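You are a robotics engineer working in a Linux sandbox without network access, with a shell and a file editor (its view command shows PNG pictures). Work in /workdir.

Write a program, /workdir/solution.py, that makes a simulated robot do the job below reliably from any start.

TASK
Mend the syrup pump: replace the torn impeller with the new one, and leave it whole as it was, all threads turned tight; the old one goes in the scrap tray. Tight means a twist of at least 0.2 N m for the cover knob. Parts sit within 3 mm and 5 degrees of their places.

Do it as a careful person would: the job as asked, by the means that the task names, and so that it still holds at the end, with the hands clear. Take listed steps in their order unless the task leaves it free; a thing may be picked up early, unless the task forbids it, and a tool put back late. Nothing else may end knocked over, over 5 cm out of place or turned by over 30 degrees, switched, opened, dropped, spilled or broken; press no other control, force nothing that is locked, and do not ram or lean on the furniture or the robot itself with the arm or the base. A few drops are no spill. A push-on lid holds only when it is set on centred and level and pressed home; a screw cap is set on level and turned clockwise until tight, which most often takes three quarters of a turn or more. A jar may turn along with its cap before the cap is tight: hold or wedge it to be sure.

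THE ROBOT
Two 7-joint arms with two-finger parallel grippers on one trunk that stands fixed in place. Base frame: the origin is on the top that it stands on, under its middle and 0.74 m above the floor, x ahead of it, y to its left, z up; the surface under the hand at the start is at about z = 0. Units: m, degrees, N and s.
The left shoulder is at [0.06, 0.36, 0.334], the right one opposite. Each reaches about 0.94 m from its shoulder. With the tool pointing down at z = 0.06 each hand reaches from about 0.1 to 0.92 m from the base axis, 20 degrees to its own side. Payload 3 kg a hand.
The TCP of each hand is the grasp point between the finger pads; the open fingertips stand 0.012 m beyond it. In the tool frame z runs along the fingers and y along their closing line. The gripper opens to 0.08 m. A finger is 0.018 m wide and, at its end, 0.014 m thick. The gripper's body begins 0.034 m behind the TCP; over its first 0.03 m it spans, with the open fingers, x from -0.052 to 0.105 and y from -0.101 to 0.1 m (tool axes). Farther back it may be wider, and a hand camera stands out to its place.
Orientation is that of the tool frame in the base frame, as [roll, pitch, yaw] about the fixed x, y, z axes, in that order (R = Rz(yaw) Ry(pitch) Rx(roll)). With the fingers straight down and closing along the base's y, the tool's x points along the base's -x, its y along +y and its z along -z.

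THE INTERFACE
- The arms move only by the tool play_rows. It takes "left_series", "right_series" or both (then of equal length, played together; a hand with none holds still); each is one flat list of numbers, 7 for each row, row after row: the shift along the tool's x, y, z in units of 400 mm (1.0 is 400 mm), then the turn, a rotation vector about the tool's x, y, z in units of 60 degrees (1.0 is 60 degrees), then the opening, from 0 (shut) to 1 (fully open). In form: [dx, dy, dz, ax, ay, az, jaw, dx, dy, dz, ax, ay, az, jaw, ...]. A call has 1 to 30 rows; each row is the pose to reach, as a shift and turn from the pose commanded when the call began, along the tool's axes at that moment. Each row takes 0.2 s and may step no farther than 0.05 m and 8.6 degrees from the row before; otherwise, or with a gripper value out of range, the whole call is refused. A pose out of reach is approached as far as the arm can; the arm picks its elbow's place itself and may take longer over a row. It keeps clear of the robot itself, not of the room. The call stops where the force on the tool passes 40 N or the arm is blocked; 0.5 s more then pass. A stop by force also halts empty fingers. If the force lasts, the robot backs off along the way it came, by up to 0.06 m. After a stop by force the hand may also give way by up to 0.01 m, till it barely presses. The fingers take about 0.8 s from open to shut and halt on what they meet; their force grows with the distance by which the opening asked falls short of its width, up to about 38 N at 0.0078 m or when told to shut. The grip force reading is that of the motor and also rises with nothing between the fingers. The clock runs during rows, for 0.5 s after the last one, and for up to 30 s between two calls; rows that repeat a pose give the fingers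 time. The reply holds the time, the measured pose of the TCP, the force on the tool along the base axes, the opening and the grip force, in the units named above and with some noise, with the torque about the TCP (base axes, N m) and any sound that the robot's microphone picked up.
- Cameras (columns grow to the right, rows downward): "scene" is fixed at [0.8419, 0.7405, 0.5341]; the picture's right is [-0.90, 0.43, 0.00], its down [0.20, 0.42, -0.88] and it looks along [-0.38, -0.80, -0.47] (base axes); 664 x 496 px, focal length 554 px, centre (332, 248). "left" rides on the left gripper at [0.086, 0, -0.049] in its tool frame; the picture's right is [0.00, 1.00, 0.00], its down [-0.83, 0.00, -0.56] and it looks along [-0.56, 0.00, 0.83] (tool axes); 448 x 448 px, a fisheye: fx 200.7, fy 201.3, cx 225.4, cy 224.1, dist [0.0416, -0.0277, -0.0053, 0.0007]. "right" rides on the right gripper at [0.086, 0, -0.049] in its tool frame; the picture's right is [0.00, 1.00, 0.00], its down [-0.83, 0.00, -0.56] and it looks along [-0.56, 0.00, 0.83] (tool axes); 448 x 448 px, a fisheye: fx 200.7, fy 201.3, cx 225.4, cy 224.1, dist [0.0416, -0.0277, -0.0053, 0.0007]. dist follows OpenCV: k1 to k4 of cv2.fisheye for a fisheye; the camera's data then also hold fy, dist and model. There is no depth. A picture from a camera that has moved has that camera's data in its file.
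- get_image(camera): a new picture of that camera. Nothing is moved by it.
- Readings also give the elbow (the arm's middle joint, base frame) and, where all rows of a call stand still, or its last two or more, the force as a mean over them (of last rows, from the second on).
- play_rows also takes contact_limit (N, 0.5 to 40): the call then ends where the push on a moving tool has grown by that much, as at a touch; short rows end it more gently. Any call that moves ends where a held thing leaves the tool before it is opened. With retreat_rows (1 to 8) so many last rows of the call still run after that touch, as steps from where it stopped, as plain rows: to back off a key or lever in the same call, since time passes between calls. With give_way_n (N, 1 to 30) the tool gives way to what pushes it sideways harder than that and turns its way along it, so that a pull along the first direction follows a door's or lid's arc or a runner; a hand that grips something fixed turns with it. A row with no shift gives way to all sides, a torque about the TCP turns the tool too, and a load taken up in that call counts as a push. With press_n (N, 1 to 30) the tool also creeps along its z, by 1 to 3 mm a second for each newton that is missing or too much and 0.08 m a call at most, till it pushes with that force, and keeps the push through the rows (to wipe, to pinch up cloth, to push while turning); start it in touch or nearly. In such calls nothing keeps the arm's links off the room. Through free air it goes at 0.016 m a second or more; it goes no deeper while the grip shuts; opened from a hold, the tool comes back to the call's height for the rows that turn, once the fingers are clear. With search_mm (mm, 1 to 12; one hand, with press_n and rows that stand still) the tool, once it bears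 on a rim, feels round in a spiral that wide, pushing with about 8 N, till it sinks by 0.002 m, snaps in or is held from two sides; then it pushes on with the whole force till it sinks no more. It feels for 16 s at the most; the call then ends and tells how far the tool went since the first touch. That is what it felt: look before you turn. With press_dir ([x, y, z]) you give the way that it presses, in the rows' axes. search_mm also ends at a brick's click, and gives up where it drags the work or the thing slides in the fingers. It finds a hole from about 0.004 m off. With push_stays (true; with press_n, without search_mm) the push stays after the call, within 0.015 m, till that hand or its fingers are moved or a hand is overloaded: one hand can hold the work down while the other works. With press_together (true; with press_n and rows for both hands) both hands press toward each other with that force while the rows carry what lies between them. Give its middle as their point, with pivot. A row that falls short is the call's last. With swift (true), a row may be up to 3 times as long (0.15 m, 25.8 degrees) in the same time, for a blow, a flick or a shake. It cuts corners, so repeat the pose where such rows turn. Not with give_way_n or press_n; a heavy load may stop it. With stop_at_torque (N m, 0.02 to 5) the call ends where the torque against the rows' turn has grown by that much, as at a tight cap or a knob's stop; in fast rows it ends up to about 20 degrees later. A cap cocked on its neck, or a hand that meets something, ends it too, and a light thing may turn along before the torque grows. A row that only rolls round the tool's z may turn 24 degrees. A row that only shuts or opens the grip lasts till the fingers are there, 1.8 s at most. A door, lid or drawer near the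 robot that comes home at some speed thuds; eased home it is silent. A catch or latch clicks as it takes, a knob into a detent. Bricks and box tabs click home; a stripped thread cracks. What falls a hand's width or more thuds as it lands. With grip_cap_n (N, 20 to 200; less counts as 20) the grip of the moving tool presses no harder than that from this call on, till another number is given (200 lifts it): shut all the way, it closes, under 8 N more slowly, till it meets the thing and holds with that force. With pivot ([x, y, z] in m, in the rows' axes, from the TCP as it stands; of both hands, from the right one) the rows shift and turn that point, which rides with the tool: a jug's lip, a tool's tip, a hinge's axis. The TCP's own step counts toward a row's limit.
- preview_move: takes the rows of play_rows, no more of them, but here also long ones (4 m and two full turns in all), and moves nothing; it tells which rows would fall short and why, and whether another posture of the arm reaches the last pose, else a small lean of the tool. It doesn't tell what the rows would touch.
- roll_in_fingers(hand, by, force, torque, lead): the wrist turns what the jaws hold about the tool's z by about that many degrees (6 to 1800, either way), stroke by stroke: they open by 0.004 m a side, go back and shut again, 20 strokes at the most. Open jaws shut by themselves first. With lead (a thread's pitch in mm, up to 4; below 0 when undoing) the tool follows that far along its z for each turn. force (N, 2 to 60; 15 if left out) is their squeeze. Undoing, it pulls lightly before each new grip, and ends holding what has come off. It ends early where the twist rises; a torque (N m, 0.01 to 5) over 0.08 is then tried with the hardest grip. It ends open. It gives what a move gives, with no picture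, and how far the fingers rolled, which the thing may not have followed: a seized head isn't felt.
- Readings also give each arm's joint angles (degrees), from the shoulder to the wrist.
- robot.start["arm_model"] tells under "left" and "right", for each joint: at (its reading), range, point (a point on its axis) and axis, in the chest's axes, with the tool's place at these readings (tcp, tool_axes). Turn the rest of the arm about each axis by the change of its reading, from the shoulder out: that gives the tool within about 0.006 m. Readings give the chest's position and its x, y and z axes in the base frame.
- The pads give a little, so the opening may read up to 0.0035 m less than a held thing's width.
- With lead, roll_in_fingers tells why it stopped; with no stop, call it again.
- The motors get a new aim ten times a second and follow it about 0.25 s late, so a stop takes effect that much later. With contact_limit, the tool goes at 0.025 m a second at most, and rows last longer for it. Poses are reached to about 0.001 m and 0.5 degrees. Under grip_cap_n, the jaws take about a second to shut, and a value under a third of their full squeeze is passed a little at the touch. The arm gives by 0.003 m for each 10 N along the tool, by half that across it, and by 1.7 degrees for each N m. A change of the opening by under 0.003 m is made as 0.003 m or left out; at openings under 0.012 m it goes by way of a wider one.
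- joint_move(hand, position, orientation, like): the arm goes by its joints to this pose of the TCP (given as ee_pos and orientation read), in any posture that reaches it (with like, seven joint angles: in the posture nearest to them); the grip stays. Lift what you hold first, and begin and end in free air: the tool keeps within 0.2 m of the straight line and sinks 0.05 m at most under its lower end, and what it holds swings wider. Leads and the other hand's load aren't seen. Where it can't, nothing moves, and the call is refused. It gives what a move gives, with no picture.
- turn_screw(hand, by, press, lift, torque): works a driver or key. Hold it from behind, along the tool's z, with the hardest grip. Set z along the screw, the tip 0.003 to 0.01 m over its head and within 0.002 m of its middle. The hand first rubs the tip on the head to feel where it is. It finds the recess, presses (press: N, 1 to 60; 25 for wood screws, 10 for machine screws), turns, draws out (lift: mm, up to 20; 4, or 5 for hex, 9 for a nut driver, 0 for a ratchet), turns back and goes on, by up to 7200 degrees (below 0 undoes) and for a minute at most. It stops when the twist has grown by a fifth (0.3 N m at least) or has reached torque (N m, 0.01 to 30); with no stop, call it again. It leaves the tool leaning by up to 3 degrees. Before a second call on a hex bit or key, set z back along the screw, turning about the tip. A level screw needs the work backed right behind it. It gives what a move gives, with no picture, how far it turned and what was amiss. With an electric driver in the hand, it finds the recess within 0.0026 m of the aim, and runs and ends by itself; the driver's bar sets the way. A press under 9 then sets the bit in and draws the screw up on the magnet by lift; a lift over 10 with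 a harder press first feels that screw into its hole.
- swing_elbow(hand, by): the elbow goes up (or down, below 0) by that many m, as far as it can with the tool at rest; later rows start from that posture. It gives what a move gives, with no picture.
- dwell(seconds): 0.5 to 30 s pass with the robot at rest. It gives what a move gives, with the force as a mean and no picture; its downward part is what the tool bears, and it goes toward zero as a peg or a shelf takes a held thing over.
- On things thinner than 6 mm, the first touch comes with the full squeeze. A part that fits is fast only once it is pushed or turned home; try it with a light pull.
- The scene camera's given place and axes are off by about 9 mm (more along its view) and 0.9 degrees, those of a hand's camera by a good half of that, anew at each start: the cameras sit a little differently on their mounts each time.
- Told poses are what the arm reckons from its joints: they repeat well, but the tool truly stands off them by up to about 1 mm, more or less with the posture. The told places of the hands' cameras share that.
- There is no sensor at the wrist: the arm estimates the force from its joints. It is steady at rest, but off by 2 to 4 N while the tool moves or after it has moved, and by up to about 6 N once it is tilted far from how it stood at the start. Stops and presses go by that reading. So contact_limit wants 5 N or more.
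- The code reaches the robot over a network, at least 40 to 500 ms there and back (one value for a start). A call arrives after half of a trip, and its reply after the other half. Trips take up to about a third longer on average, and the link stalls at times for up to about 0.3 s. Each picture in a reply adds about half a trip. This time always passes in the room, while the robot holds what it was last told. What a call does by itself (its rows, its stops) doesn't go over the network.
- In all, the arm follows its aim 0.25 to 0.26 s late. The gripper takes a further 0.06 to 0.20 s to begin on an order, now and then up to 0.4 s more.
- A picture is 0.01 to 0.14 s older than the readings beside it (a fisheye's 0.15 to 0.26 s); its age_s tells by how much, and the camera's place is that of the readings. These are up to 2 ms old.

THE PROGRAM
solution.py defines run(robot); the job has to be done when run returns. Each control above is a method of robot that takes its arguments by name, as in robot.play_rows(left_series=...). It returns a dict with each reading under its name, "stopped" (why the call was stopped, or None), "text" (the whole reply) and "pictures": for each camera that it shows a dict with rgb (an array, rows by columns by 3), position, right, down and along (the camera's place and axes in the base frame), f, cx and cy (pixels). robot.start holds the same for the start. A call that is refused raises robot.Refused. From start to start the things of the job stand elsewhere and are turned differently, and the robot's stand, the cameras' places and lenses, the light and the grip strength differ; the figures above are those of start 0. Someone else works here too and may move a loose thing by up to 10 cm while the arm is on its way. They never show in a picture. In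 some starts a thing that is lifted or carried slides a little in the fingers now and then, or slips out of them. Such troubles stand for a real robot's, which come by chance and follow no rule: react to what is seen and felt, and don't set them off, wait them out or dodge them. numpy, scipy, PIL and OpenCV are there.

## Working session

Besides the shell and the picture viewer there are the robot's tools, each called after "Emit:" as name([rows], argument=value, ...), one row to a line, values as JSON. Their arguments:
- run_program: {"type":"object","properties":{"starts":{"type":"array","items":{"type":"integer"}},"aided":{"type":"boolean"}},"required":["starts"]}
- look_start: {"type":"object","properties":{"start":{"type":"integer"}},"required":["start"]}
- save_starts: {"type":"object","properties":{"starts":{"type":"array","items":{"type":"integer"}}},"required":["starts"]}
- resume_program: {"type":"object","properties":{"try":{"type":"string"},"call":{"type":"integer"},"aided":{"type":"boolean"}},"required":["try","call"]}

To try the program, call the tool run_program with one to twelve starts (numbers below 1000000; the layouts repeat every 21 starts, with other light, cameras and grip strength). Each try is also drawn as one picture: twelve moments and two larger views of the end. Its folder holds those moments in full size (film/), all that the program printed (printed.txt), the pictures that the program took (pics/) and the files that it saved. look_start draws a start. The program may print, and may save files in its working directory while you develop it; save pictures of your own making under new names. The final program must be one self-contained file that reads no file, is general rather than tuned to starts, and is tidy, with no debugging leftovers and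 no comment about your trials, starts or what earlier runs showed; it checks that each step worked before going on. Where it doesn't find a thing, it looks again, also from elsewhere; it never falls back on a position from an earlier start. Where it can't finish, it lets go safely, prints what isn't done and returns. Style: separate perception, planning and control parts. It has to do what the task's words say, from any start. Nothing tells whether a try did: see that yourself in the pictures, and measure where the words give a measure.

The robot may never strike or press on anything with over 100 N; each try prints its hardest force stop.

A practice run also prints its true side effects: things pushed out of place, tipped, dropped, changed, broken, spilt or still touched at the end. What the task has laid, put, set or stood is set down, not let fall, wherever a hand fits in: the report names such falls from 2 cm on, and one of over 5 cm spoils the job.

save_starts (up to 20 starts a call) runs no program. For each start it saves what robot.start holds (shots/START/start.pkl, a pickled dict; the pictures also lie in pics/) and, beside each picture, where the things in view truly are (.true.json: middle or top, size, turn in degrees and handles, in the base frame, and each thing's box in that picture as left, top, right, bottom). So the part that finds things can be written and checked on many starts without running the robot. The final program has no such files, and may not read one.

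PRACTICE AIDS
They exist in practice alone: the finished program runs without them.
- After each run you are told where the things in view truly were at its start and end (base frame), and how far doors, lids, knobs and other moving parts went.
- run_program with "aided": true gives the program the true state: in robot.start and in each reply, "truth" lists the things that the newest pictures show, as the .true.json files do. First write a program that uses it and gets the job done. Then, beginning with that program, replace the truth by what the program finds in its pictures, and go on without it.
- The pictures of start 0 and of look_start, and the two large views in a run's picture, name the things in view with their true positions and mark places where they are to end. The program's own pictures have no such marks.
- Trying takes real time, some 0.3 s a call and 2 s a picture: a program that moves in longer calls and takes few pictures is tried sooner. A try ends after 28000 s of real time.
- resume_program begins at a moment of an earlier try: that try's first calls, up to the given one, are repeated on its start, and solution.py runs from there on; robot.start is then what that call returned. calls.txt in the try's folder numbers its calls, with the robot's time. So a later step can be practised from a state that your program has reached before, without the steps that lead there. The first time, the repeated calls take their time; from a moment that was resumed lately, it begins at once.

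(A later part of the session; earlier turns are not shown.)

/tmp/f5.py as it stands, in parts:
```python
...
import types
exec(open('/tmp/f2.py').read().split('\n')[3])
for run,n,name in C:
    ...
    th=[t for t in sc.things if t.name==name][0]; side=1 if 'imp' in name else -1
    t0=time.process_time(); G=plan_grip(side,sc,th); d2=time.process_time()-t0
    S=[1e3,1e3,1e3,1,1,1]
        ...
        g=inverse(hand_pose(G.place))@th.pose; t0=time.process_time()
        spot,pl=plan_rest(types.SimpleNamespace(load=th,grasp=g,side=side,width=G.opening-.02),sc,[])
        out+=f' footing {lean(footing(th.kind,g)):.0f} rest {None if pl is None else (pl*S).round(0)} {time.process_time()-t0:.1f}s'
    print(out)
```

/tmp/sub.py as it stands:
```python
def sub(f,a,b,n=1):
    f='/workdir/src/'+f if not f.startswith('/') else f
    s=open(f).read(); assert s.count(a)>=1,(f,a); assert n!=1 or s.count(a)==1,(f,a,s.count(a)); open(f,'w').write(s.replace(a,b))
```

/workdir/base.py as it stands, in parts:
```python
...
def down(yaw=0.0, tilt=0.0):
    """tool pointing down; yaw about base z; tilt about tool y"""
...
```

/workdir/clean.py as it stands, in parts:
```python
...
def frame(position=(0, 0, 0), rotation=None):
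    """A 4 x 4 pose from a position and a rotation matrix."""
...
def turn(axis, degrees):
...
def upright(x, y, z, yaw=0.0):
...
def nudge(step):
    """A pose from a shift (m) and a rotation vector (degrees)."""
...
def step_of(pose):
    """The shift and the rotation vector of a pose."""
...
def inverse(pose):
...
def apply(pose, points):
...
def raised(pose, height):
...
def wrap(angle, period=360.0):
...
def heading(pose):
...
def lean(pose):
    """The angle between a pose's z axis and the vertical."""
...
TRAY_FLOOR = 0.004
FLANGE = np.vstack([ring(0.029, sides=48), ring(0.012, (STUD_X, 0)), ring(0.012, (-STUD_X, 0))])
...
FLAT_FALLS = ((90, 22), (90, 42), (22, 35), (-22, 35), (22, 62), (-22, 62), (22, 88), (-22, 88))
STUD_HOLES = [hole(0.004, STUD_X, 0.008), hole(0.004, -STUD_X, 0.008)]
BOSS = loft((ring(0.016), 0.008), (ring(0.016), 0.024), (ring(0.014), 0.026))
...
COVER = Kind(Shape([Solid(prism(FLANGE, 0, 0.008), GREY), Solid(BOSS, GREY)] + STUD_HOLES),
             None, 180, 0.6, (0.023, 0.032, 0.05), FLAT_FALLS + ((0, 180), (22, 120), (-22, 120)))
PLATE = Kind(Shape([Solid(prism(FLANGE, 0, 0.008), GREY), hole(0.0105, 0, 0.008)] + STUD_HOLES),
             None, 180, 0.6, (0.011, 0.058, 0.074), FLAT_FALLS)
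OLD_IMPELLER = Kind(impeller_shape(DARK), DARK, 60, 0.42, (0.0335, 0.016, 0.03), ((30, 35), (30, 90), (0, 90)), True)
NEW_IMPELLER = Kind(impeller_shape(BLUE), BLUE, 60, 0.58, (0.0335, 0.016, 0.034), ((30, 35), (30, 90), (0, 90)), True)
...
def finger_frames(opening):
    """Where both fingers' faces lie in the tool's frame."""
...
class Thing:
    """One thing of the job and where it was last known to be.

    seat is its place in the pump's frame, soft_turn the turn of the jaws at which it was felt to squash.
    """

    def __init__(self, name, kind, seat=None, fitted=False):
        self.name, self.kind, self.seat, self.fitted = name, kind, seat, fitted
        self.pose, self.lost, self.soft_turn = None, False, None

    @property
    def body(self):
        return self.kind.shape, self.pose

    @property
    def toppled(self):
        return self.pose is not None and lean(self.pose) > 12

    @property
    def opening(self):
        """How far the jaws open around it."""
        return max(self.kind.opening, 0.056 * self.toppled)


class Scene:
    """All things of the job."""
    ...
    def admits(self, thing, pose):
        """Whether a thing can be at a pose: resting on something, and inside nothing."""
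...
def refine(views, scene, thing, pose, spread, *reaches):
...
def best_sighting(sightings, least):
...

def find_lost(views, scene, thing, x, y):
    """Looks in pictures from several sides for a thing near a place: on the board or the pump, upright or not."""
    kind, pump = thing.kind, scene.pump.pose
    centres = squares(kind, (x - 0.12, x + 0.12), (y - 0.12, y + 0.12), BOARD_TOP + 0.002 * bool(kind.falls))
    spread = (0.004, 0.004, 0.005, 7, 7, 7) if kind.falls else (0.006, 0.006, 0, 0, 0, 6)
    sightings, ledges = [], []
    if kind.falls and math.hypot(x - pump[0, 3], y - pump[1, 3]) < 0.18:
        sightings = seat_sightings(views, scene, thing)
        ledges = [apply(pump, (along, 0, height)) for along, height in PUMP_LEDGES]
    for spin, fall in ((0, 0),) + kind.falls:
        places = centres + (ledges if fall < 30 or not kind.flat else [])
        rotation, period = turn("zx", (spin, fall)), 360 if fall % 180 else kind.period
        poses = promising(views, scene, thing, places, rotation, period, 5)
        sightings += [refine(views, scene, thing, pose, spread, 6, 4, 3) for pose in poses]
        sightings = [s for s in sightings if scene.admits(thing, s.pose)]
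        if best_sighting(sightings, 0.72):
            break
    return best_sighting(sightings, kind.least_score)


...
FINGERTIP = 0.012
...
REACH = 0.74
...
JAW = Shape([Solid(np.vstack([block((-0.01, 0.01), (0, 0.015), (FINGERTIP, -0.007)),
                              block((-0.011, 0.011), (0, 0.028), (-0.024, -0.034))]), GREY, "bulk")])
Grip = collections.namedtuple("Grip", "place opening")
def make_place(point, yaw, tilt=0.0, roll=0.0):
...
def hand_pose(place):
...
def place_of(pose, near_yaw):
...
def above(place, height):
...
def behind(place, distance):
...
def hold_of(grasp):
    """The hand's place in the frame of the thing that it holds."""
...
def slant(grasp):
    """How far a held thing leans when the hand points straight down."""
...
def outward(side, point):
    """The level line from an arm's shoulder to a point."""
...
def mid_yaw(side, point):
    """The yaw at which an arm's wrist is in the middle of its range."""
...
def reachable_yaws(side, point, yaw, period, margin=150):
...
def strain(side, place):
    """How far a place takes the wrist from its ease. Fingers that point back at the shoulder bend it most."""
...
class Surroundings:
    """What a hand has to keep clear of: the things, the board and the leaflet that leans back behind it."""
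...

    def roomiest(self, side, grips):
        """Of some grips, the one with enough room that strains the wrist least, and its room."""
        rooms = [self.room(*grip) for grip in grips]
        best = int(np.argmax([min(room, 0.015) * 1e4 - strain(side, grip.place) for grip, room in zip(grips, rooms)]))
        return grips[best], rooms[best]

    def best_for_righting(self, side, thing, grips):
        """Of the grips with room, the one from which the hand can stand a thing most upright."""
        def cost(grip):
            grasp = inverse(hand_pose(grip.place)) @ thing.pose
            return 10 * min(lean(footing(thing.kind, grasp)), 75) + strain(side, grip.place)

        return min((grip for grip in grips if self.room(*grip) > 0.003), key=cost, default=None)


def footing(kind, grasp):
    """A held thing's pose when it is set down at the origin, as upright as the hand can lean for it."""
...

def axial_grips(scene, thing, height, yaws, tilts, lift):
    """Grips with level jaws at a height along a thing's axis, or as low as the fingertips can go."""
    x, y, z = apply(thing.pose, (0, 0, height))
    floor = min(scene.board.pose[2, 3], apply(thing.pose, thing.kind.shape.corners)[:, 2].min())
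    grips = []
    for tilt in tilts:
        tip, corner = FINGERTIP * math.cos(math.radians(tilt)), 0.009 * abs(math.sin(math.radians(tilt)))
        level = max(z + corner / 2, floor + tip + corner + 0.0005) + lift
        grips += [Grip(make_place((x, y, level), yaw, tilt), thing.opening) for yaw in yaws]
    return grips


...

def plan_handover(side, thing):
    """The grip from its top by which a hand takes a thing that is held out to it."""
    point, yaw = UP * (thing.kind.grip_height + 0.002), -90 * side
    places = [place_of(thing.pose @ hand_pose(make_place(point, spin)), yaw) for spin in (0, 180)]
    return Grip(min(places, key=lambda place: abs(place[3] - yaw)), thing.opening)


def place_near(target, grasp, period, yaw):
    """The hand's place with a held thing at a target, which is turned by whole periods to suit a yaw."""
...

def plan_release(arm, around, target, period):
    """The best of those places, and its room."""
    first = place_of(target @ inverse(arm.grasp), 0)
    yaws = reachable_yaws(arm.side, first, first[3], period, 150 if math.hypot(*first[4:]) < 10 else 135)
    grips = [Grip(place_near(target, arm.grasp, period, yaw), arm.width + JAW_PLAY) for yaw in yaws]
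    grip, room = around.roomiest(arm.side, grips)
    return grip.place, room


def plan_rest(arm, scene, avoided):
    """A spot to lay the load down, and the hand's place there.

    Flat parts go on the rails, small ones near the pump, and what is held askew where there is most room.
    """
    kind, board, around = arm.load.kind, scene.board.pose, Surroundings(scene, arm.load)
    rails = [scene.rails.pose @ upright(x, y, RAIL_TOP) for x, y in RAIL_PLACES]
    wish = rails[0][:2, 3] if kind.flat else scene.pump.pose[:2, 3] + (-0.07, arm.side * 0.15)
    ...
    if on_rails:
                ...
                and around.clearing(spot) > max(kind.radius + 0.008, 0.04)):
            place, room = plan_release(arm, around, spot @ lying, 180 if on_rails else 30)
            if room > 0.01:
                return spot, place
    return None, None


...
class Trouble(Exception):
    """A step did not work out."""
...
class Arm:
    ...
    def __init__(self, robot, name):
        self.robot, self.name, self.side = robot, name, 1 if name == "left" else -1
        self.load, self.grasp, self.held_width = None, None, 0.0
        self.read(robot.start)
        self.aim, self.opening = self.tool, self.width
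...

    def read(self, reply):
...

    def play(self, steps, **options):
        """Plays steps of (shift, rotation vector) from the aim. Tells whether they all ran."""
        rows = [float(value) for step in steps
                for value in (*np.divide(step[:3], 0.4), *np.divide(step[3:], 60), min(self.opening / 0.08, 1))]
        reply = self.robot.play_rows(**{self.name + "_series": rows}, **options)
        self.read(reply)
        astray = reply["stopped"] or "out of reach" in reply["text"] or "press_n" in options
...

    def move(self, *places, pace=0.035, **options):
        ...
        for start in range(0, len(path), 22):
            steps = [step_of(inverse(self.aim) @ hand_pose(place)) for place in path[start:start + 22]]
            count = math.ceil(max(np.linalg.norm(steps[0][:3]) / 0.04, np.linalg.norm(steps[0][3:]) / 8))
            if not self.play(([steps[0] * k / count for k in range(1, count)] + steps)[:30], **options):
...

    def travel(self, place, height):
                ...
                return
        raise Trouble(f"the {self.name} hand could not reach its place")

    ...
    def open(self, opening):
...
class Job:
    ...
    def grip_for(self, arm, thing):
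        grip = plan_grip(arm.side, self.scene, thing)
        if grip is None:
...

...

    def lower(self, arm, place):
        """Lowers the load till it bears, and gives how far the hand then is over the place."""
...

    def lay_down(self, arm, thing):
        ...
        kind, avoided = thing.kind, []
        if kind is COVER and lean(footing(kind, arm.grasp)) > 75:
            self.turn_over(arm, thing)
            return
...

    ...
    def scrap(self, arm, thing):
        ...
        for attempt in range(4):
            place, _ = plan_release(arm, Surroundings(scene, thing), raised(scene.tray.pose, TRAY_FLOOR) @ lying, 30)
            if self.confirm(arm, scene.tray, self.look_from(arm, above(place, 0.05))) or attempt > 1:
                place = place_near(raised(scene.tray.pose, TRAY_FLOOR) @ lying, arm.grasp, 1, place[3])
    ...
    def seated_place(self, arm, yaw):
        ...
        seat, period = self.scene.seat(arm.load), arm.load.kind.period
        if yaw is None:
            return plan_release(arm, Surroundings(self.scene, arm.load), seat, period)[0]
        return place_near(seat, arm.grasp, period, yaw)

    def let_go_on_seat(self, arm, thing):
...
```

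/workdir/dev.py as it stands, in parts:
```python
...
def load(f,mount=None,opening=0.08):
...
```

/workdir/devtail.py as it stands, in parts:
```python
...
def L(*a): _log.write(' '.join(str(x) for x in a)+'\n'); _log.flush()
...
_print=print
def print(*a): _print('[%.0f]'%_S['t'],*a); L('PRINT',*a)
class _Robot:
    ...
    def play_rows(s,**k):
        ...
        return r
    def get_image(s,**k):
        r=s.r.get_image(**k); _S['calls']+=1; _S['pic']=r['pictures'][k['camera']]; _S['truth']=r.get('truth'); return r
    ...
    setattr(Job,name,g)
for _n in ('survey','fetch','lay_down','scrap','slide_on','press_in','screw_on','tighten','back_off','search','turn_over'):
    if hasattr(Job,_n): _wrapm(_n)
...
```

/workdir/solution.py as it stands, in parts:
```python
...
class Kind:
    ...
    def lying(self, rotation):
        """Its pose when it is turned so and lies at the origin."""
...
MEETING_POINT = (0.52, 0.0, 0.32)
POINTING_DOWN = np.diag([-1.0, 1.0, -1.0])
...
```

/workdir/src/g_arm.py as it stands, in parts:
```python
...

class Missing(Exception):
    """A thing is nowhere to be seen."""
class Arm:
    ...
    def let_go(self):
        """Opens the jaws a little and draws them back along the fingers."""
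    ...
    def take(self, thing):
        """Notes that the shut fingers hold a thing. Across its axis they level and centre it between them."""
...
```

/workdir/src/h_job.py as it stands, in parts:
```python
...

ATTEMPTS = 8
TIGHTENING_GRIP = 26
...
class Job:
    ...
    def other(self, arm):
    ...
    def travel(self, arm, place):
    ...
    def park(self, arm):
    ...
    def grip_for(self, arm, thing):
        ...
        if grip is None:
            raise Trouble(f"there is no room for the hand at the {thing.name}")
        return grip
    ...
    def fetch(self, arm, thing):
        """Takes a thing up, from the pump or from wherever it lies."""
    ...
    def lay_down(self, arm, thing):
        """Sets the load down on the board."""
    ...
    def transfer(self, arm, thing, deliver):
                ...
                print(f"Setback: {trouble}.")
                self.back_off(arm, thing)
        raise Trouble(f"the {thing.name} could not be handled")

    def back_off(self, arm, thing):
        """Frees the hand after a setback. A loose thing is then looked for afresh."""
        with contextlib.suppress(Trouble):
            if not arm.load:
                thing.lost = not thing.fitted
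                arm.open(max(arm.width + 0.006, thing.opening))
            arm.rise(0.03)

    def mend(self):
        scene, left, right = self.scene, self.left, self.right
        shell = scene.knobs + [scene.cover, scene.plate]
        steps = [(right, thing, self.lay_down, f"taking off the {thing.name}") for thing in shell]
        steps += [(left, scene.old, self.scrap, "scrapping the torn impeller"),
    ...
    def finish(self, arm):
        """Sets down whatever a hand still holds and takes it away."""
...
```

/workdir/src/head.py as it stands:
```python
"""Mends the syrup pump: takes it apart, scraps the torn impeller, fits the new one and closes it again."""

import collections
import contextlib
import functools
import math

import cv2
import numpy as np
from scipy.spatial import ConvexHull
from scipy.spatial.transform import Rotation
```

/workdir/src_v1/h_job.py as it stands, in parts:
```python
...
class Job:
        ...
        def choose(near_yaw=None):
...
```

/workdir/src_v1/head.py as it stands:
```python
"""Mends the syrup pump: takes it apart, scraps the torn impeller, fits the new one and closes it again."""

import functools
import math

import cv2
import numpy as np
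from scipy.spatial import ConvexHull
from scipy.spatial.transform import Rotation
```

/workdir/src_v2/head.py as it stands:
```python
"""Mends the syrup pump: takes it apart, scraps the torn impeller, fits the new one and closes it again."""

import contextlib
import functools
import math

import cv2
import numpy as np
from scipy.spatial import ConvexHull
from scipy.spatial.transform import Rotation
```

View /workdir/v/a.png

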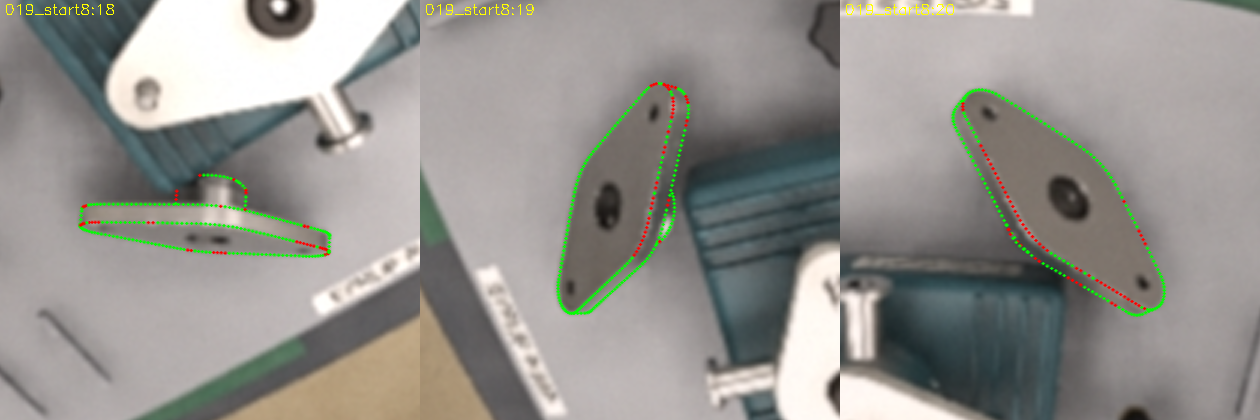

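```bash
cd /workdir; cp -r src src_v3; cat > /tmp/e.py <<'E'
exec(open('/tmp/sub.py').read())
sub('b_parts.py',"FLAT_FALLS + ((0, 180), (22, 120), (-22, 120)))","FLAT_FALLS + ((0, 180), (0, 130)))")
sub('b_parts.py',"((30, 35), (30, 90), (0, 90)), True)","IMPELLER_FALLS, True)",2)
sub('b_parts.py',"STUD_HOLES = [","IMPELLER_FALLS = ((30, 90), (30, 118), (30, 35), (0, 90), (0, 180))\nSTUD_HOLES = [")
sub('b_parts.py','''    @property
    def opening(self):''','''    @property
    def inverted(self):
        return self.toppled and lean(self.pose) > 150

    @property
    def opening(self):''')
sub('e_see.py','''def find_lost(views''','''def polish(views, scene, thing, sighting, spread):
    """Rocks a middling fit about each axis for as long as that leads to a better one."""
    for _ in range(4):
        middle = frame(apply(sighting.pose, thing.kind.middle))
        rocked = [middle @ nudge(np.r_[0, 0, 0, axis * angle]) @ inverse(middle) @ sighting.pose
                  for axis in np.eye(3) for angle in (-12, 12)]
        better = best_sighting([refine(views, scene, thing, pose, spread, 6, 4, 3) for pose in rocked],
                               sighting.score + 0.01)
        if not better:
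            break
        sighting = better
    return sighting


def find_lost(views''')
sub('e_see.py','''        sightings = [s for s in sightings if scene.admits(thing, s.pose)]
        if best_sighting(sightings, 0.72):
            break
    return best_sighting(sightings, kind.least_score)
''','''        sure = best_sighting([s for s in sightings if s.score > 0.72 and scene.admits(thing, s.pose)], 0)
        if sure:
            return sure
    sightings.sort(key=lambda s: -s.score)
    sightings += [polish(views, scene, thing, s, spread) for s in sightings[:3] if kind.falls and s.score > 0.35]
    return best_sighting([s for s in sightings if scene.admits(thing, s.pose)], kind.least_score)
''')
# reach
sub('f_plan.py','''    def roomiest(self, side, grips):
        """Of some grips, the one with enough room that strains the wrist least, and its room."""
        rooms = [self.room(*grip) for grip in grips]
        best = int(np.argmax([min(room, 0.015) * 1e4 - strain(side, grip.place) for grip, room in zip(grips, rooms)]))
        return grips[best], rooms[best]

    def best_for_righting(self, side, thing, grips):
        """Of the grips with room, the one from which the hand can stand a thing most upright."""
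        def cost(grip):
            grasp = inverse(hand_pose(grip.place)) @ thing.pose
            return 10 * min(lean(footing(thing.kind, grasp)), 75) + strain(side, grip.place)

        return min((grip for grip in grips if self.room(*grip) > 0.003), key=cost, default=None)
''','''    def choose(self, arm, grips, least_room, cost):
        """Of the grips with room and within reach, the one of least cost(grip, room) and strain."""
        rooms = [self.room(*grip) for grip in grips]
        ranked = sorted((cost(grip, room) + strain(arm.side, grip.place), k)
                        for k, (grip, room) in enumerate(zip(grips, rooms)) if room > least_room)
        return next((grips[k] for _, k in ranked if arm.reaches(grips[k].place)), None)

    def roomiest(self, arm, grips, least_room):
        return self.choose(arm, grips, least_room, lambda grip, room: -1e4 * min(room, 0.015))

    def best_for_righting(self, arm, thing, grips):
        """The grip from which the hand can stand a thing most upright."""
        def cost(grip, _):
            return 10 * min(lean(footing(thing.kind, inverse(hand_pose(grip.place)) @ thing.pose)), 75)

        return self.choose(arm, grips, 0.003, cost)
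''')
s=open('src/f_plan.py').read()
a=s.index('def axial_grips'); b=s.index('def plan_handover')
s=s[:a]+'''def axial_grips(scene, thing, height, yaws, tilts, lift, opening):
    """Grips with level jaws at a height along a thing's axis, or as low as the fingertips can go."""
    x, y, z = apply(thing.pose, (0, 0, height))
    floor = min(scene.board.pose[2, 3], apply(thing.pose, thing.kind.shape.corners)[:, 2].min())
    grips = []
    for tilt in tilts:
        tip, corner = FINGERTIP * math.cos(math.radians(tilt)), 0.009 * abs(math.sin(math.radians(tilt)))
        level = max(z + corner / 2, floor + tip + corner + 0.0005) + lift
        grips += [Grip(make_place((x, y, level), yaw, tilt), opening) for yaw in yaws]
    return grips


def square_grip(arm, scene, thing, around, lift):
    """The grip from straight above, with the jaws on two faces that do not squash.

    What stands on its head is taken by its foot, which leaves the head free for the other hand.
    """
    kind, facing = thing.kind, heading(thing.pose)
    yaws = reachable_yaws(arm.side, thing.pose[:3, 3], facing, kind.period)
    if thing.soft_turn is not None:
        yaws = yaws[abs(wrap(yaws - facing - thing.soft_turn, 180)) > 30]
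    grips = axial_grips(scene, thing, 0.003 if thing.inverted else kind.grip_height, yaws, [0], lift, thing.opening)
    return around.roomiest(arm, grips, -math.inf if thing.fitted else 0.004)


def righting_grip(arm, scene, thing, around, lift):
    """A grip across a toppled thing's axis, from which the hand can stand it up again."""
    x, y, _ = thing.pose[:3, 2]
    yaws = reachable_yaws(arm.side, thing.pose[:3, 3], math.degrees(math.atan2(y, x)), 180, 140)
    height = thing.kind.grip_height - 0.003 * (not thing.kind.flat)
    grips = axial_grips(scene, thing, height, yaws, range(-24, 45, 4), lift, thing.opening)
    return around.best_for_righting(arm, thing, grips)


def flange_grip(arm, scene, thing, around, lift):
    """A grip on a flat part's flange: across its width from either face, or pinching its rim."""
    holds = [Grip(behind(make_place((0, 0, 0.004), yaw, face + tilt), 0.007 + lift / 3), PLATE.opening)
             for yaw in (0, 180) for face in (0, 180) for tilt in range(-20, 21, 10)]
    for yaw in range(0, 360, 15):
        rim = FLANGE[np.argmax(FLANGE @ turn("z", yaw)[:2, 0])]
        holds += [Grip(behind(make_place((*rim, 0.004), yaw, 90, roll), 0.002 + lift / 3), 0.028) for roll in (-90, 90)]
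    middle, grips = mid_yaw(arm.side, thing.pose[:3, 3]), []
    for hold, opening in holds:
        tool = thing.pose @ hand_pose(hold)
        place = place_of(tool, middle)
        lowest = min(apply(tool @ f, JAW.corners)[:, 2].min() for f in finger_frames(opening))
        if abs(place[3] - middle) < 140 and math.hypot(*place[4:]) < 55 and lowest > around.floor:
            grips.append(Grip(place, opening))
    return around.best_for_righting(arm, thing, grips)


def any_grip(arm, scene, thing, around, lift):
    """A grip that will do to bring a thing into the open."""
    kind = thing.kind
    heights = (0.026, 0.012) if thing.toppled and not kind.flat else (kind.grip_height,)
    yaws = reachable_yaws(arm.side, thing.pose[:3, 3], heading(thing.pose), 180 if kind is PLATE else 15, 140)
    opening = thing.opening if thing.toppled else kind.width + 0.007
    grips = [grip for height in heights
             for grip in axial_grips(scene, thing, height, yaws, range(-20, 41, 10), lift, opening)]
    return around.roomiest(arm, grips, 0)


def plan_grip(arm, scene, thing):
    """How the hand takes a thing: in the best way that has room, if need be less deeply."""
    if thing.toppled and thing.kind.flat:
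        ways = (righting_grip, flange_grip, any_grip) if thing.kind is COVER and lean(thing.pose) < 100 else (flange_grip,)
    else:
        ways = (righting_grip if thing.toppled and not thing.inverted else square_grip, any_grip)
    around = Surroundings(scene, thing)
    grips = (way(arm, scene, thing, around, lift) for way in ways for lift in (0, 0.0035, 0.007))
    return next(filter(None, grips), None)


'''+s[b:]
open('src/f_plan.py','w').write(s)
sub('f_plan.py','''        ways = (righting_grip, flange_grip, any_grip) if thing.kind is COVER and lean(thing.pose) < 100 else (flange_grip,)
''','''        by_boss = thing.kind is COVER and lean(thing.pose) < 100
        ways = (righting_grip, flange_grip, any_grip) if by_boss else (flange_grip,)
''')
sub('f_plan.py','''def plan_release(arm, around, target, period):
    """The best of those places, and its room."""''','''def plan_release(arm, around, target, period, least_room=-math.inf):
    """The best of those places."""''')
sub('f_plan.py','''    grip, room = around.roomiest(arm.side, grips)
    return grip.place, room
''','''    grip = around.roomiest(arm, grips, least_room)
    return grip and grip.place
''')
sub('f_plan.py','''            place, room = plan_release(arm, around, spot @ lying, 180 if on_rails else 30)
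            if room > 0.01:
''','''            place = plan_release(arm, around, spot @ lying, 180 if on_rails else 30, 0.01)
            if place is not None:
''')
sub('g_arm.py','''    def play(self, steps, **options):
        """Plays steps of (shift, rotation vector) from the aim. Tells whether they all ran."""
        rows = [float(value) for step in steps
                for value in (*np.divide(step[:3], 0.4), *np.divide(step[3:], 60), min(self.opening / 0.08, 1))]
        reply = self.robot.play_rows(**{self.name + "_series": rows}, **options)
''','''    def series(self, steps):
        """The robot's rows for steps of (shift, rotation vector) from the aim."""
        rows = [(*np.divide(step[:3], 0.4), *np.divide(step[3:], 60), min(self.opening / 0.08, 1)) for step in steps]
        return {self.name + "_series": np.ravel(rows).tolist()}

    def steps_to(self, places):
        return [step_of(inverse(self.aim) @ hand_pose(place)) for place in places]

    def reaches(self, place):
        """Whether the arm can get to a place. It can to any near one with the fingers pointing down."""
        if math.hypot(*place[4:]) < 10 and np.linalg.norm(outward(self.side, place)) < REACH:
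            return True
        if any((abs(place - other) < (0.06, 0.06, math.inf, 30, 10, 10)).all() for other in self.beyond_reach):
            return False
        way = [*np.linspace(self.place, above(place, 0.17 - place[2]), 7)[1:], place]
        return "fall short" not in self.robot.preview_move(**self.series(self.steps_to(way)))["text"]

    def play(self, steps, **options):
        """Plays steps. Tells whether they all ran."""
        reply = self.robot.play_rows(**self.series(steps), **options)
''')
sub('g_arm.py','''            steps = [step_of(inverse(self.aim) @ hand_pose(place)) for place in path[start:start + 22]]
''','''            steps = self.steps_to(path[start:start + 22])
''')
sub('g_arm.py','''        raise Trouble(f"the {self.name} hand could not reach its place")''','''        self.beyond_reach.append(place)
        raise Trouble(f"the {self.name} hand could not reach its place")''')
sub('g_arm.py','''self.held_width = None, None, 0.0
''','''self.held_width, self.beyond_reach = None, None, 0.0, []
''')
sub('h_job.py','plan_grip(arm.side, self.scene, thing)','plan_grip(arm, self.scene, thing)')
sub('h_job.py','''        if kind is COVER and lean(footing(kind, arm.grasp)) > 75:
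''','''        if slant(arm.grasp) > 150 and hold_of(arm.grasp)[2] < 0.008:
''')
sub('h_job.py','''            place, _ = plan_release(arm, Surroundings(scene, thing), raised(scene.tray.pose, TRAY_FLOOR) @ lying, 30)
''','''            place = self.release_place(arm, raised(scene.tray.pose, TRAY_FLOOR) @ lying, 30)
''')
sub('h_job.py','''        if yaw is None:
            return plan_release(arm, Surroundings(self.scene, arm.load), seat, period)[0]
        return place_near(seat, arm.grasp, period, yaw)
''','''        return self.release_place(arm, seat, period) if yaw is None else place_near(seat, arm.grasp, period, yaw)
''')
sub('h_job.py','''    def lower(self, arm, place):''','''    def release_place(self, arm, target, period):
        place = plan_release(arm, Surroundings(self.scene, arm.load), target, period)
        if place is None:
            raise Trouble(f"the place of the {arm.load.name} is out of reach")
        return place

    def lower(self, arm, place):''')
sub('/tmp/f2.py',"('018_start1',34,'torn impeller')]","('018_start1',34,'torn impeller'),('019_start8',18,'cover'),('019_start10',28,'new impeller'),('019_start11',24,'wear plate'),('019_start3',16,'left knob')]")
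sub('/tmp/f5.py',"t0=time.process_time(); G=plan_grip(side,sc,th)","A=types.SimpleNamespace(side=side,reaches=lambda p:True); t0=time.process_time(); G=plan_grip(A,sc,th)")
sub('/tmp/f5.py',"side=side,width=","side=side,reaches=lambda p:True,width=")
sub('/tmp/f5.py',"out+=f' footing","out+=f' slant {slant(g):.0f} holdz {hold_of(g)[2]:.3f} footing")
E
python3 /tmp/e.py; ./build.sh devtail.py; awk 'length>120' clean.py; python3 /tmp/f2.py; python3 /tmp/f5.py | sed 's/array//; s/  */ /g'
```

```text
('016_start11', 47, 'cover') 0.81 lean 178/178 fit False err [ 0.2 -0.1 -0.4] 26s yelev 1
('016_start4', 10, 'cover') 0.81 lean 65/65 fit False err [ 0.5  0.5 -0.7] 19s yelev 62
('016_start10', 35, 'wear plate') 0.92 lean 90/90 fit False err [0.7 0.5 0.5] 23s yelev 77
('018_start16', 10, 'cover') 0.86 lean 58/58 fit False err [ 0.2 -0.  -0.9] 21s yelev 56
('018_start19', 48, 'wear plate') 0.92 lean 34/34 fit False err [ 0.5  0.4 -0.5] 12s yelev 10
('018_start18', 77, 'cover') 0.91 lean 178/178 fit False err [ 0.1  0.9 -0.6] 26s yelev 2
('016_start19', 17, 'left knob') 0.69 lean 0/0 fit False err [0.1 0.  0.7] 11s yelev -0
('016_start18', 16, 'left knob') 0.74 lean 78/78 fit False err [-0.3  0.2 -0.7] 6s yelev 78
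('016_start15', 6, 'right knob') 0.87 lean 180/180 fit False err [-0.8 -0.1 -1.4] 10s yelev 0
('016_start11', 16, 'wear plate') 0.83 lean 4/4 fit False err [ 0.4 -0.1  0.2] 1s yelev 0
('016_start10', 10, 'cover') 0.86 lean 6/6 fit False err [ 1.2  1.1 -0.5] 1s yelev 0
('016_start30', 35, 'wear plate') 0.95 lean 0/0 fit False err [ 0.3 -0.7 -0.1] 3s yelev -0
('016_start15', 42, 'torn impeller') 0.68 lean 6/0 fit True err [-1.  -0.3 -0. ] 23s yelev -1
('018_start1', 34, 'torn impeller') 0.78 lean 91/91 fit False err [ 0.7 -1.3 -0.1] 18s yelev 87
('019_start8', 18, 'cover') 0.79 lean 129/129 fit False err [-0.3 -0.6  0.1] 27s yelev 51
('019_start10', 28, 'new impeller') 0.76 lean 119/119 fit False err [ 0.2  0.  -1.5] 10s yelev 49
('019_start11', 24, 'wear plate') 0.79 lean 6/6 fit False err [ 0.5 -0.7 -0.3] 3s yelev 5
('019_start3', 16, 'left knob') 0.81 lean 179/179 fit False err [-1.2 -0.8  0.8] 9s yelev -0
016_start11 cover lean 178 grip (([ 575., -106., 37., 115., 0., -1.]), 0.074) 0.3s slant 180 holdz -0.003 footing 180 rest [ 404. -330. 37. 60. 0. -0.] 0.1s
016_start4 cover lean 65 grip (([603., -73., 44., 168., -20., 0.]), 0.056) 0.5s slant 45 holdz 0.024 footing 0 rest [ 454. -278. 32. 76. 45. 0.] 0.1s
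016_start10 wear plate lean 90 grip (([620., -74., 56., 1., 47., -0.]), 0.028) 0.2s slant 90 holdz 0.004 footing 38 rest [ 434. -321. 76. 186. 0. -52.] 0.1s
018_start16 cover lean 58 grip (([ 610., -104., 44., 171., -12., 0.]), 0.056) 0.5s slant 46 holdz 0.023 footing 0 rest [ 455. -330. 32. 72. 46. -0.] 0.1s
018_start19 wear plate lean 34 grip (([ 495., -136., 48., 73., -32., 10.]), 0.074) 0.2s slant 0 holdz 0.012 footing 0 rest [ 485. -230. 27. 90. 0. -0.] 0.0s
018_start18 cover lean 178 grip (([622., -86., 36., 132., -0., -2.]), 0.074) 0.1s slant 180 holdz -0.003 footing 180 rest [655. -91. 37. 120. 0. 0.] 0.2s
016_start19 left knob lean 0 grip (([467., -27., 159., 74., 0., 0.]), 0.042) 0.1s slant 0 holdz 0.032 footing 0 rest [ 445. -150. 40. 60. -0. -0.] 0.2s
016_start18 left knob lean 78 grip (([427., 21., 26., -45., 0., 0.]), 0.056) 1.2s slant 78 holdz 0.030 footing 23 rest [ 542. -327. 40. 153. 55. -0.] 0.1s
016_start15 right knob lean 180 grip (([ 483., -179., 36., 60., 0., 0.]), 0.056) 0.0s slant 180 holdz 0.003 footing 130 rest [ 514. -269. 37. 140. 50. 2.] 0.1s
016_start11 wear plate lean 4 grip (([ 483., -184., 31., 90., 0., 0.]), 0.074) 0.0s slant 4 holdz 0.018 footing 0 rest [ 485. -231. 33. 90. -4. -0.] 0.0s
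016_start10 cover lean 6 grip (([ 621., -148., 37., 90., 0., 0.]), 0.05) 0.0s slant 6 holdz 0.023 footing 0 rest [ 636. -179. 38. 90. -6. -0.] 0.0s
016_start30 wear plate lean 0 grip (([525., 15., 127., 90., 0., 0.]), 0.074) 0.0s slant 0 holdz 0.011 footing 0 rest [ 535. -180. 26. 90. 0. -0.] 0.0s
016_start15 torn impeller lean 0 grip (([525., 19., 125., -60., 0., 0.]), 0.03) 0.1s slant 0 holdz 0.034 footing 0 rest [455. 159. 41. -60. 0. -0.] 0.1s
018_start1 torn impeller lean 91 grip (([494., 168., 23., -31., -24., 0.]), 0.056) 0.2s slant 67 holdz 0.030 footing 10 rest [653. 185. 41. -57. 57. -0.] 0.2s
019_start8 cover lean 129 grip None 0.2s
019_start10 new impeller lean 119 grip (([ 645., 115., 22., -189., -20., 0.]), 0.056) 0.5s slant 99 holdz 0.028 footing 41 rest [654. 209. 45. -83. 58. 0.] 0.2s
019_start11 wear plate lean 6 grip (([ 524., -178., 23., 101., -10., 0.]), 0.065) 0.2s slant 14 holdz 0.012 footing 0 rest [ 485. -230. 27. 90. -12. -5.] 0.0s
019_start3 left knob lean 179 grip (([547., 114., 32., 75., 40., 0.]), 0.056) 4.9s slant 140 holdz 0.009 footing 115 rest [ 657. -288. 29. 63. -25. 0.] 0.1s
```

```bash
cd /workdir; cat > /tmp/g.py <<'E'
exec(open('/workdir/dv.py').read())
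sc=Scene(); d=pickle.load(open('/tmp/case_019_start8_18.pkl','rb'))
for t in sc.things: t.pose,t.fitted=d[t.name]
th=sc.cover; ar=Surroundings(sc,th); R=[]
for yaw in range(0,360,15):
  rim=FLANGE[np.argmax(FLANGE@turn('z',yaw)[:2,0])]
  for at in (rim,(0.05,0.008),(-0.05,0.008),(0.05,-0.008),(-0.05,-0.008)):
   for roll in (-90,90):
    hold=behind(make_place((*at,0.004),yaw,90,roll),0.002); tool=th.pose@hand_pose(hold); pl=place_of(tool,90)
    low=min(apply(tool@f,JAW.corners)[:,2].min() for f in finger_frames(.028))
    sl=180-lean(tool)
    if sl<75: R.append((round(ar.room(pl,.028),4),round(ar.room(pl,.018),4),round(low,3),round(sl),yaw,roll,np.round(at,3),(pl*[1e3,1e3,1e3,1,1,1]).round()))
for r in sorted(R,key=lambda r:-r[0])[:12]: print(*r)
E
python3 /tmp/g.py
```

```text
-0.029 -0.029 0.011 39 270 -90 [ 0.05 -0.01] [585. -59.  39. 229.  -3.  39.]
-0.029 -0.029 0.011 39 270 90 [ 0.05 -0.01] [585. -59.  39.  49.   3. -39.]
-0.0294 -0.0294 0.013 40 255 -90 [-0.05 -0.01] [ 516. -133.   42.  229.   12.   39.]
-0.0294 -0.0294 0.013 40 255 90 [-0.05 -0.01] [ 516. -133.   42.   49.  -12.  -39.]
-0.0298 -0.0298 0.01 40 255 -90 [ 0.05 -0.01] [584. -59.  39. 229.  12.  39.]
-0.0298 -0.0298 0.01 40 255 90 [ 0.05 -0.01] [584. -59.  39.  49. -12. -39.]
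-0.03 -0.03 0.027 40 255 -90 [-0.01 -0.03] [536. -93.  56. 229.  12.  39.]
-0.03 -0.03 0.027 40 255 90 [-0.01 -0.03] [536. -93.  56.  49. -12. -39.]
-0.03 -0.03 0.029 39 270 -90 [-0.   -0.03] [541. -86.  57. 229.  -3.  39.]
-0.03 -0.03 0.029 39 270 90 [-0.   -0.03] [541. -86.  57.  49.   3. -39.]
-0.03 -0.03 0.015 39 270 -90 [-0.05 -0.01] [ 517. -132.   42.  229.   -3.   39.]
-0.03 -0.03 0.015 39 270 90 [-0.05 -0.01] [ 517. -132.   42.   49.    3.  -39.]
```

```bash
cd /workdir; cat > /tmp/e.py <<'E'
exec(open('/tmp/sub.py').read())
sub('g_arm.py','''class Missing(''','''class Cramped(Trouble):
    """A hand cannot get at a thing."""


class Missing(''')
sub('h_job.py','''raise Trouble(f"there is no room for the hand at the {thing.name}")''','''raise Cramped(f"the {arm.name} hand cannot get at the {thing.name}")''')
sub('h_job.py','''                self.back_off(arm, thing)
        raise Trouble(f"the {thing.name} could not be handled")
''','''                self.back_off(arm, thing)
                if isinstance(trouble, Cramped):
                    self.bring_out(self.other(arm), thing)
        raise Trouble(f"the {thing.name} could not be handled")

    def bring_out(self, helper, thing):
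        """Has the other hand lay a thing in the open."""
        self.park(self.other(helper))
        try:
            self.fetch(helper, thing)
            self.lay_down(helper, thing)
        except Trouble:
            self.back_off(helper, thing)
        self.finish(helper)
''')
sub('/workdir/devtail.py',"'search','turn_over')","'search','turn_over','bring_out')")
sub('/workdir/devtail.py',"    def get_image(s","    def preview_move(s,**k):\n        r=s.r.preview_move(**k); _S['calls']+=1; L('  preview',r['text'][:90]); return r\n    def get_image(s")
E
python3 /tmp/e.py
cat > devflip.py <<'E'

# ---- development: put things down in awkward poses on purpose ----
_done=set(); _mode=[None]
def _spoil(job,giver,thing):
    if _mode[0] is None: _mode[0]=np.random.default_rng(int(giver.robot.start['pictures']['scene']['rgb'].sum()))
    rng=_mode[0]; _done.add(thing.name); k=thing.kind; P=job.scene.pump.pose
    flip=k is not PLATE and rng.random()<0.6
    _print('DEV',thing.name,'flip' if flip else 'topple'); L('DEVDROP',thing.name,flip)
    spot=upright(P[0,3]+{'right knob':-.05,'cover':.06,'wear plate':.0,'new impeller':.07}[thing.name],P[1,3]+{'right knob':-.29,'cover':-.31,'wear plate':-.2,'new impeller':.15}[thing.name],.008)
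    arm=giver
    if flip:
        arm=job.other(giver); yaw=-90*arm.side
        job.travel(giver,make_place(MEETING_POINT,-90*giver.side,-90))
        pl=[place_of(thing.pose@hand_pose(make_place((0,0,-.003 if k.flat else .003),spin,180)),yaw) for spin in range(0,360,k.period)]
        job.grip(arm,thing,Grip(min(pl,key=lambda p:abs(p[3]-yaw)+abs(p[5])),.074 if k.flat else .056)); arm.take(thing); giver.let_go(); job.park(giver)
        spot=upright(P[0,3]+{'right knob':.09,'cover':-.12,'new impeller':.1}[thing.name],P[1,3]+{'right knob':.15,'cover':-.0,'new impeller':.13}[thing.name],.008)
        if thing.name=='cover': spot=upright(P[0,3]+.02,P[1,3]-.14,.012)
        place=place_near(spot@k.lying(POINTING_DOWN@arm.grasp[:3,:3]),arm.grasp,1,0 if k.flat else mid_yaw(arm.side,spot[:3,3]))
        job.travel(arm,above(place,.012)); job.lower(arm,place); arm.let_go(); job.park(arm)
    else:
        job.travel(arm,make_place((spot[0,3],spot[1,3],.09 if k.flat else .06),-90*arm.side+rng.uniform(-20,20),rng.uniform(45,62))); arm.let_go()
    thing.pose=spot; thing.lost=True
    raise Trouble('dev')
for _m,_names in (('lay_down',('right knob','cover','wear plate')),('press_in',('new impeller',))):
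    def _mk(f,names):
        def g(s,arm,thing):
            if thing.name in names and thing.name not in _done: _spoil(s,arm,thing)
            return f(s,arm,thing)
        return g
    setattr(Job,_m,_mk(getattr(Job,_m),_names))
E
./build.sh devtail.py devflip.py; sed -i 's/^ATTEMPTS = 8/ATTEMPTS = 4/' solution.py
```

```text
(no output)
```

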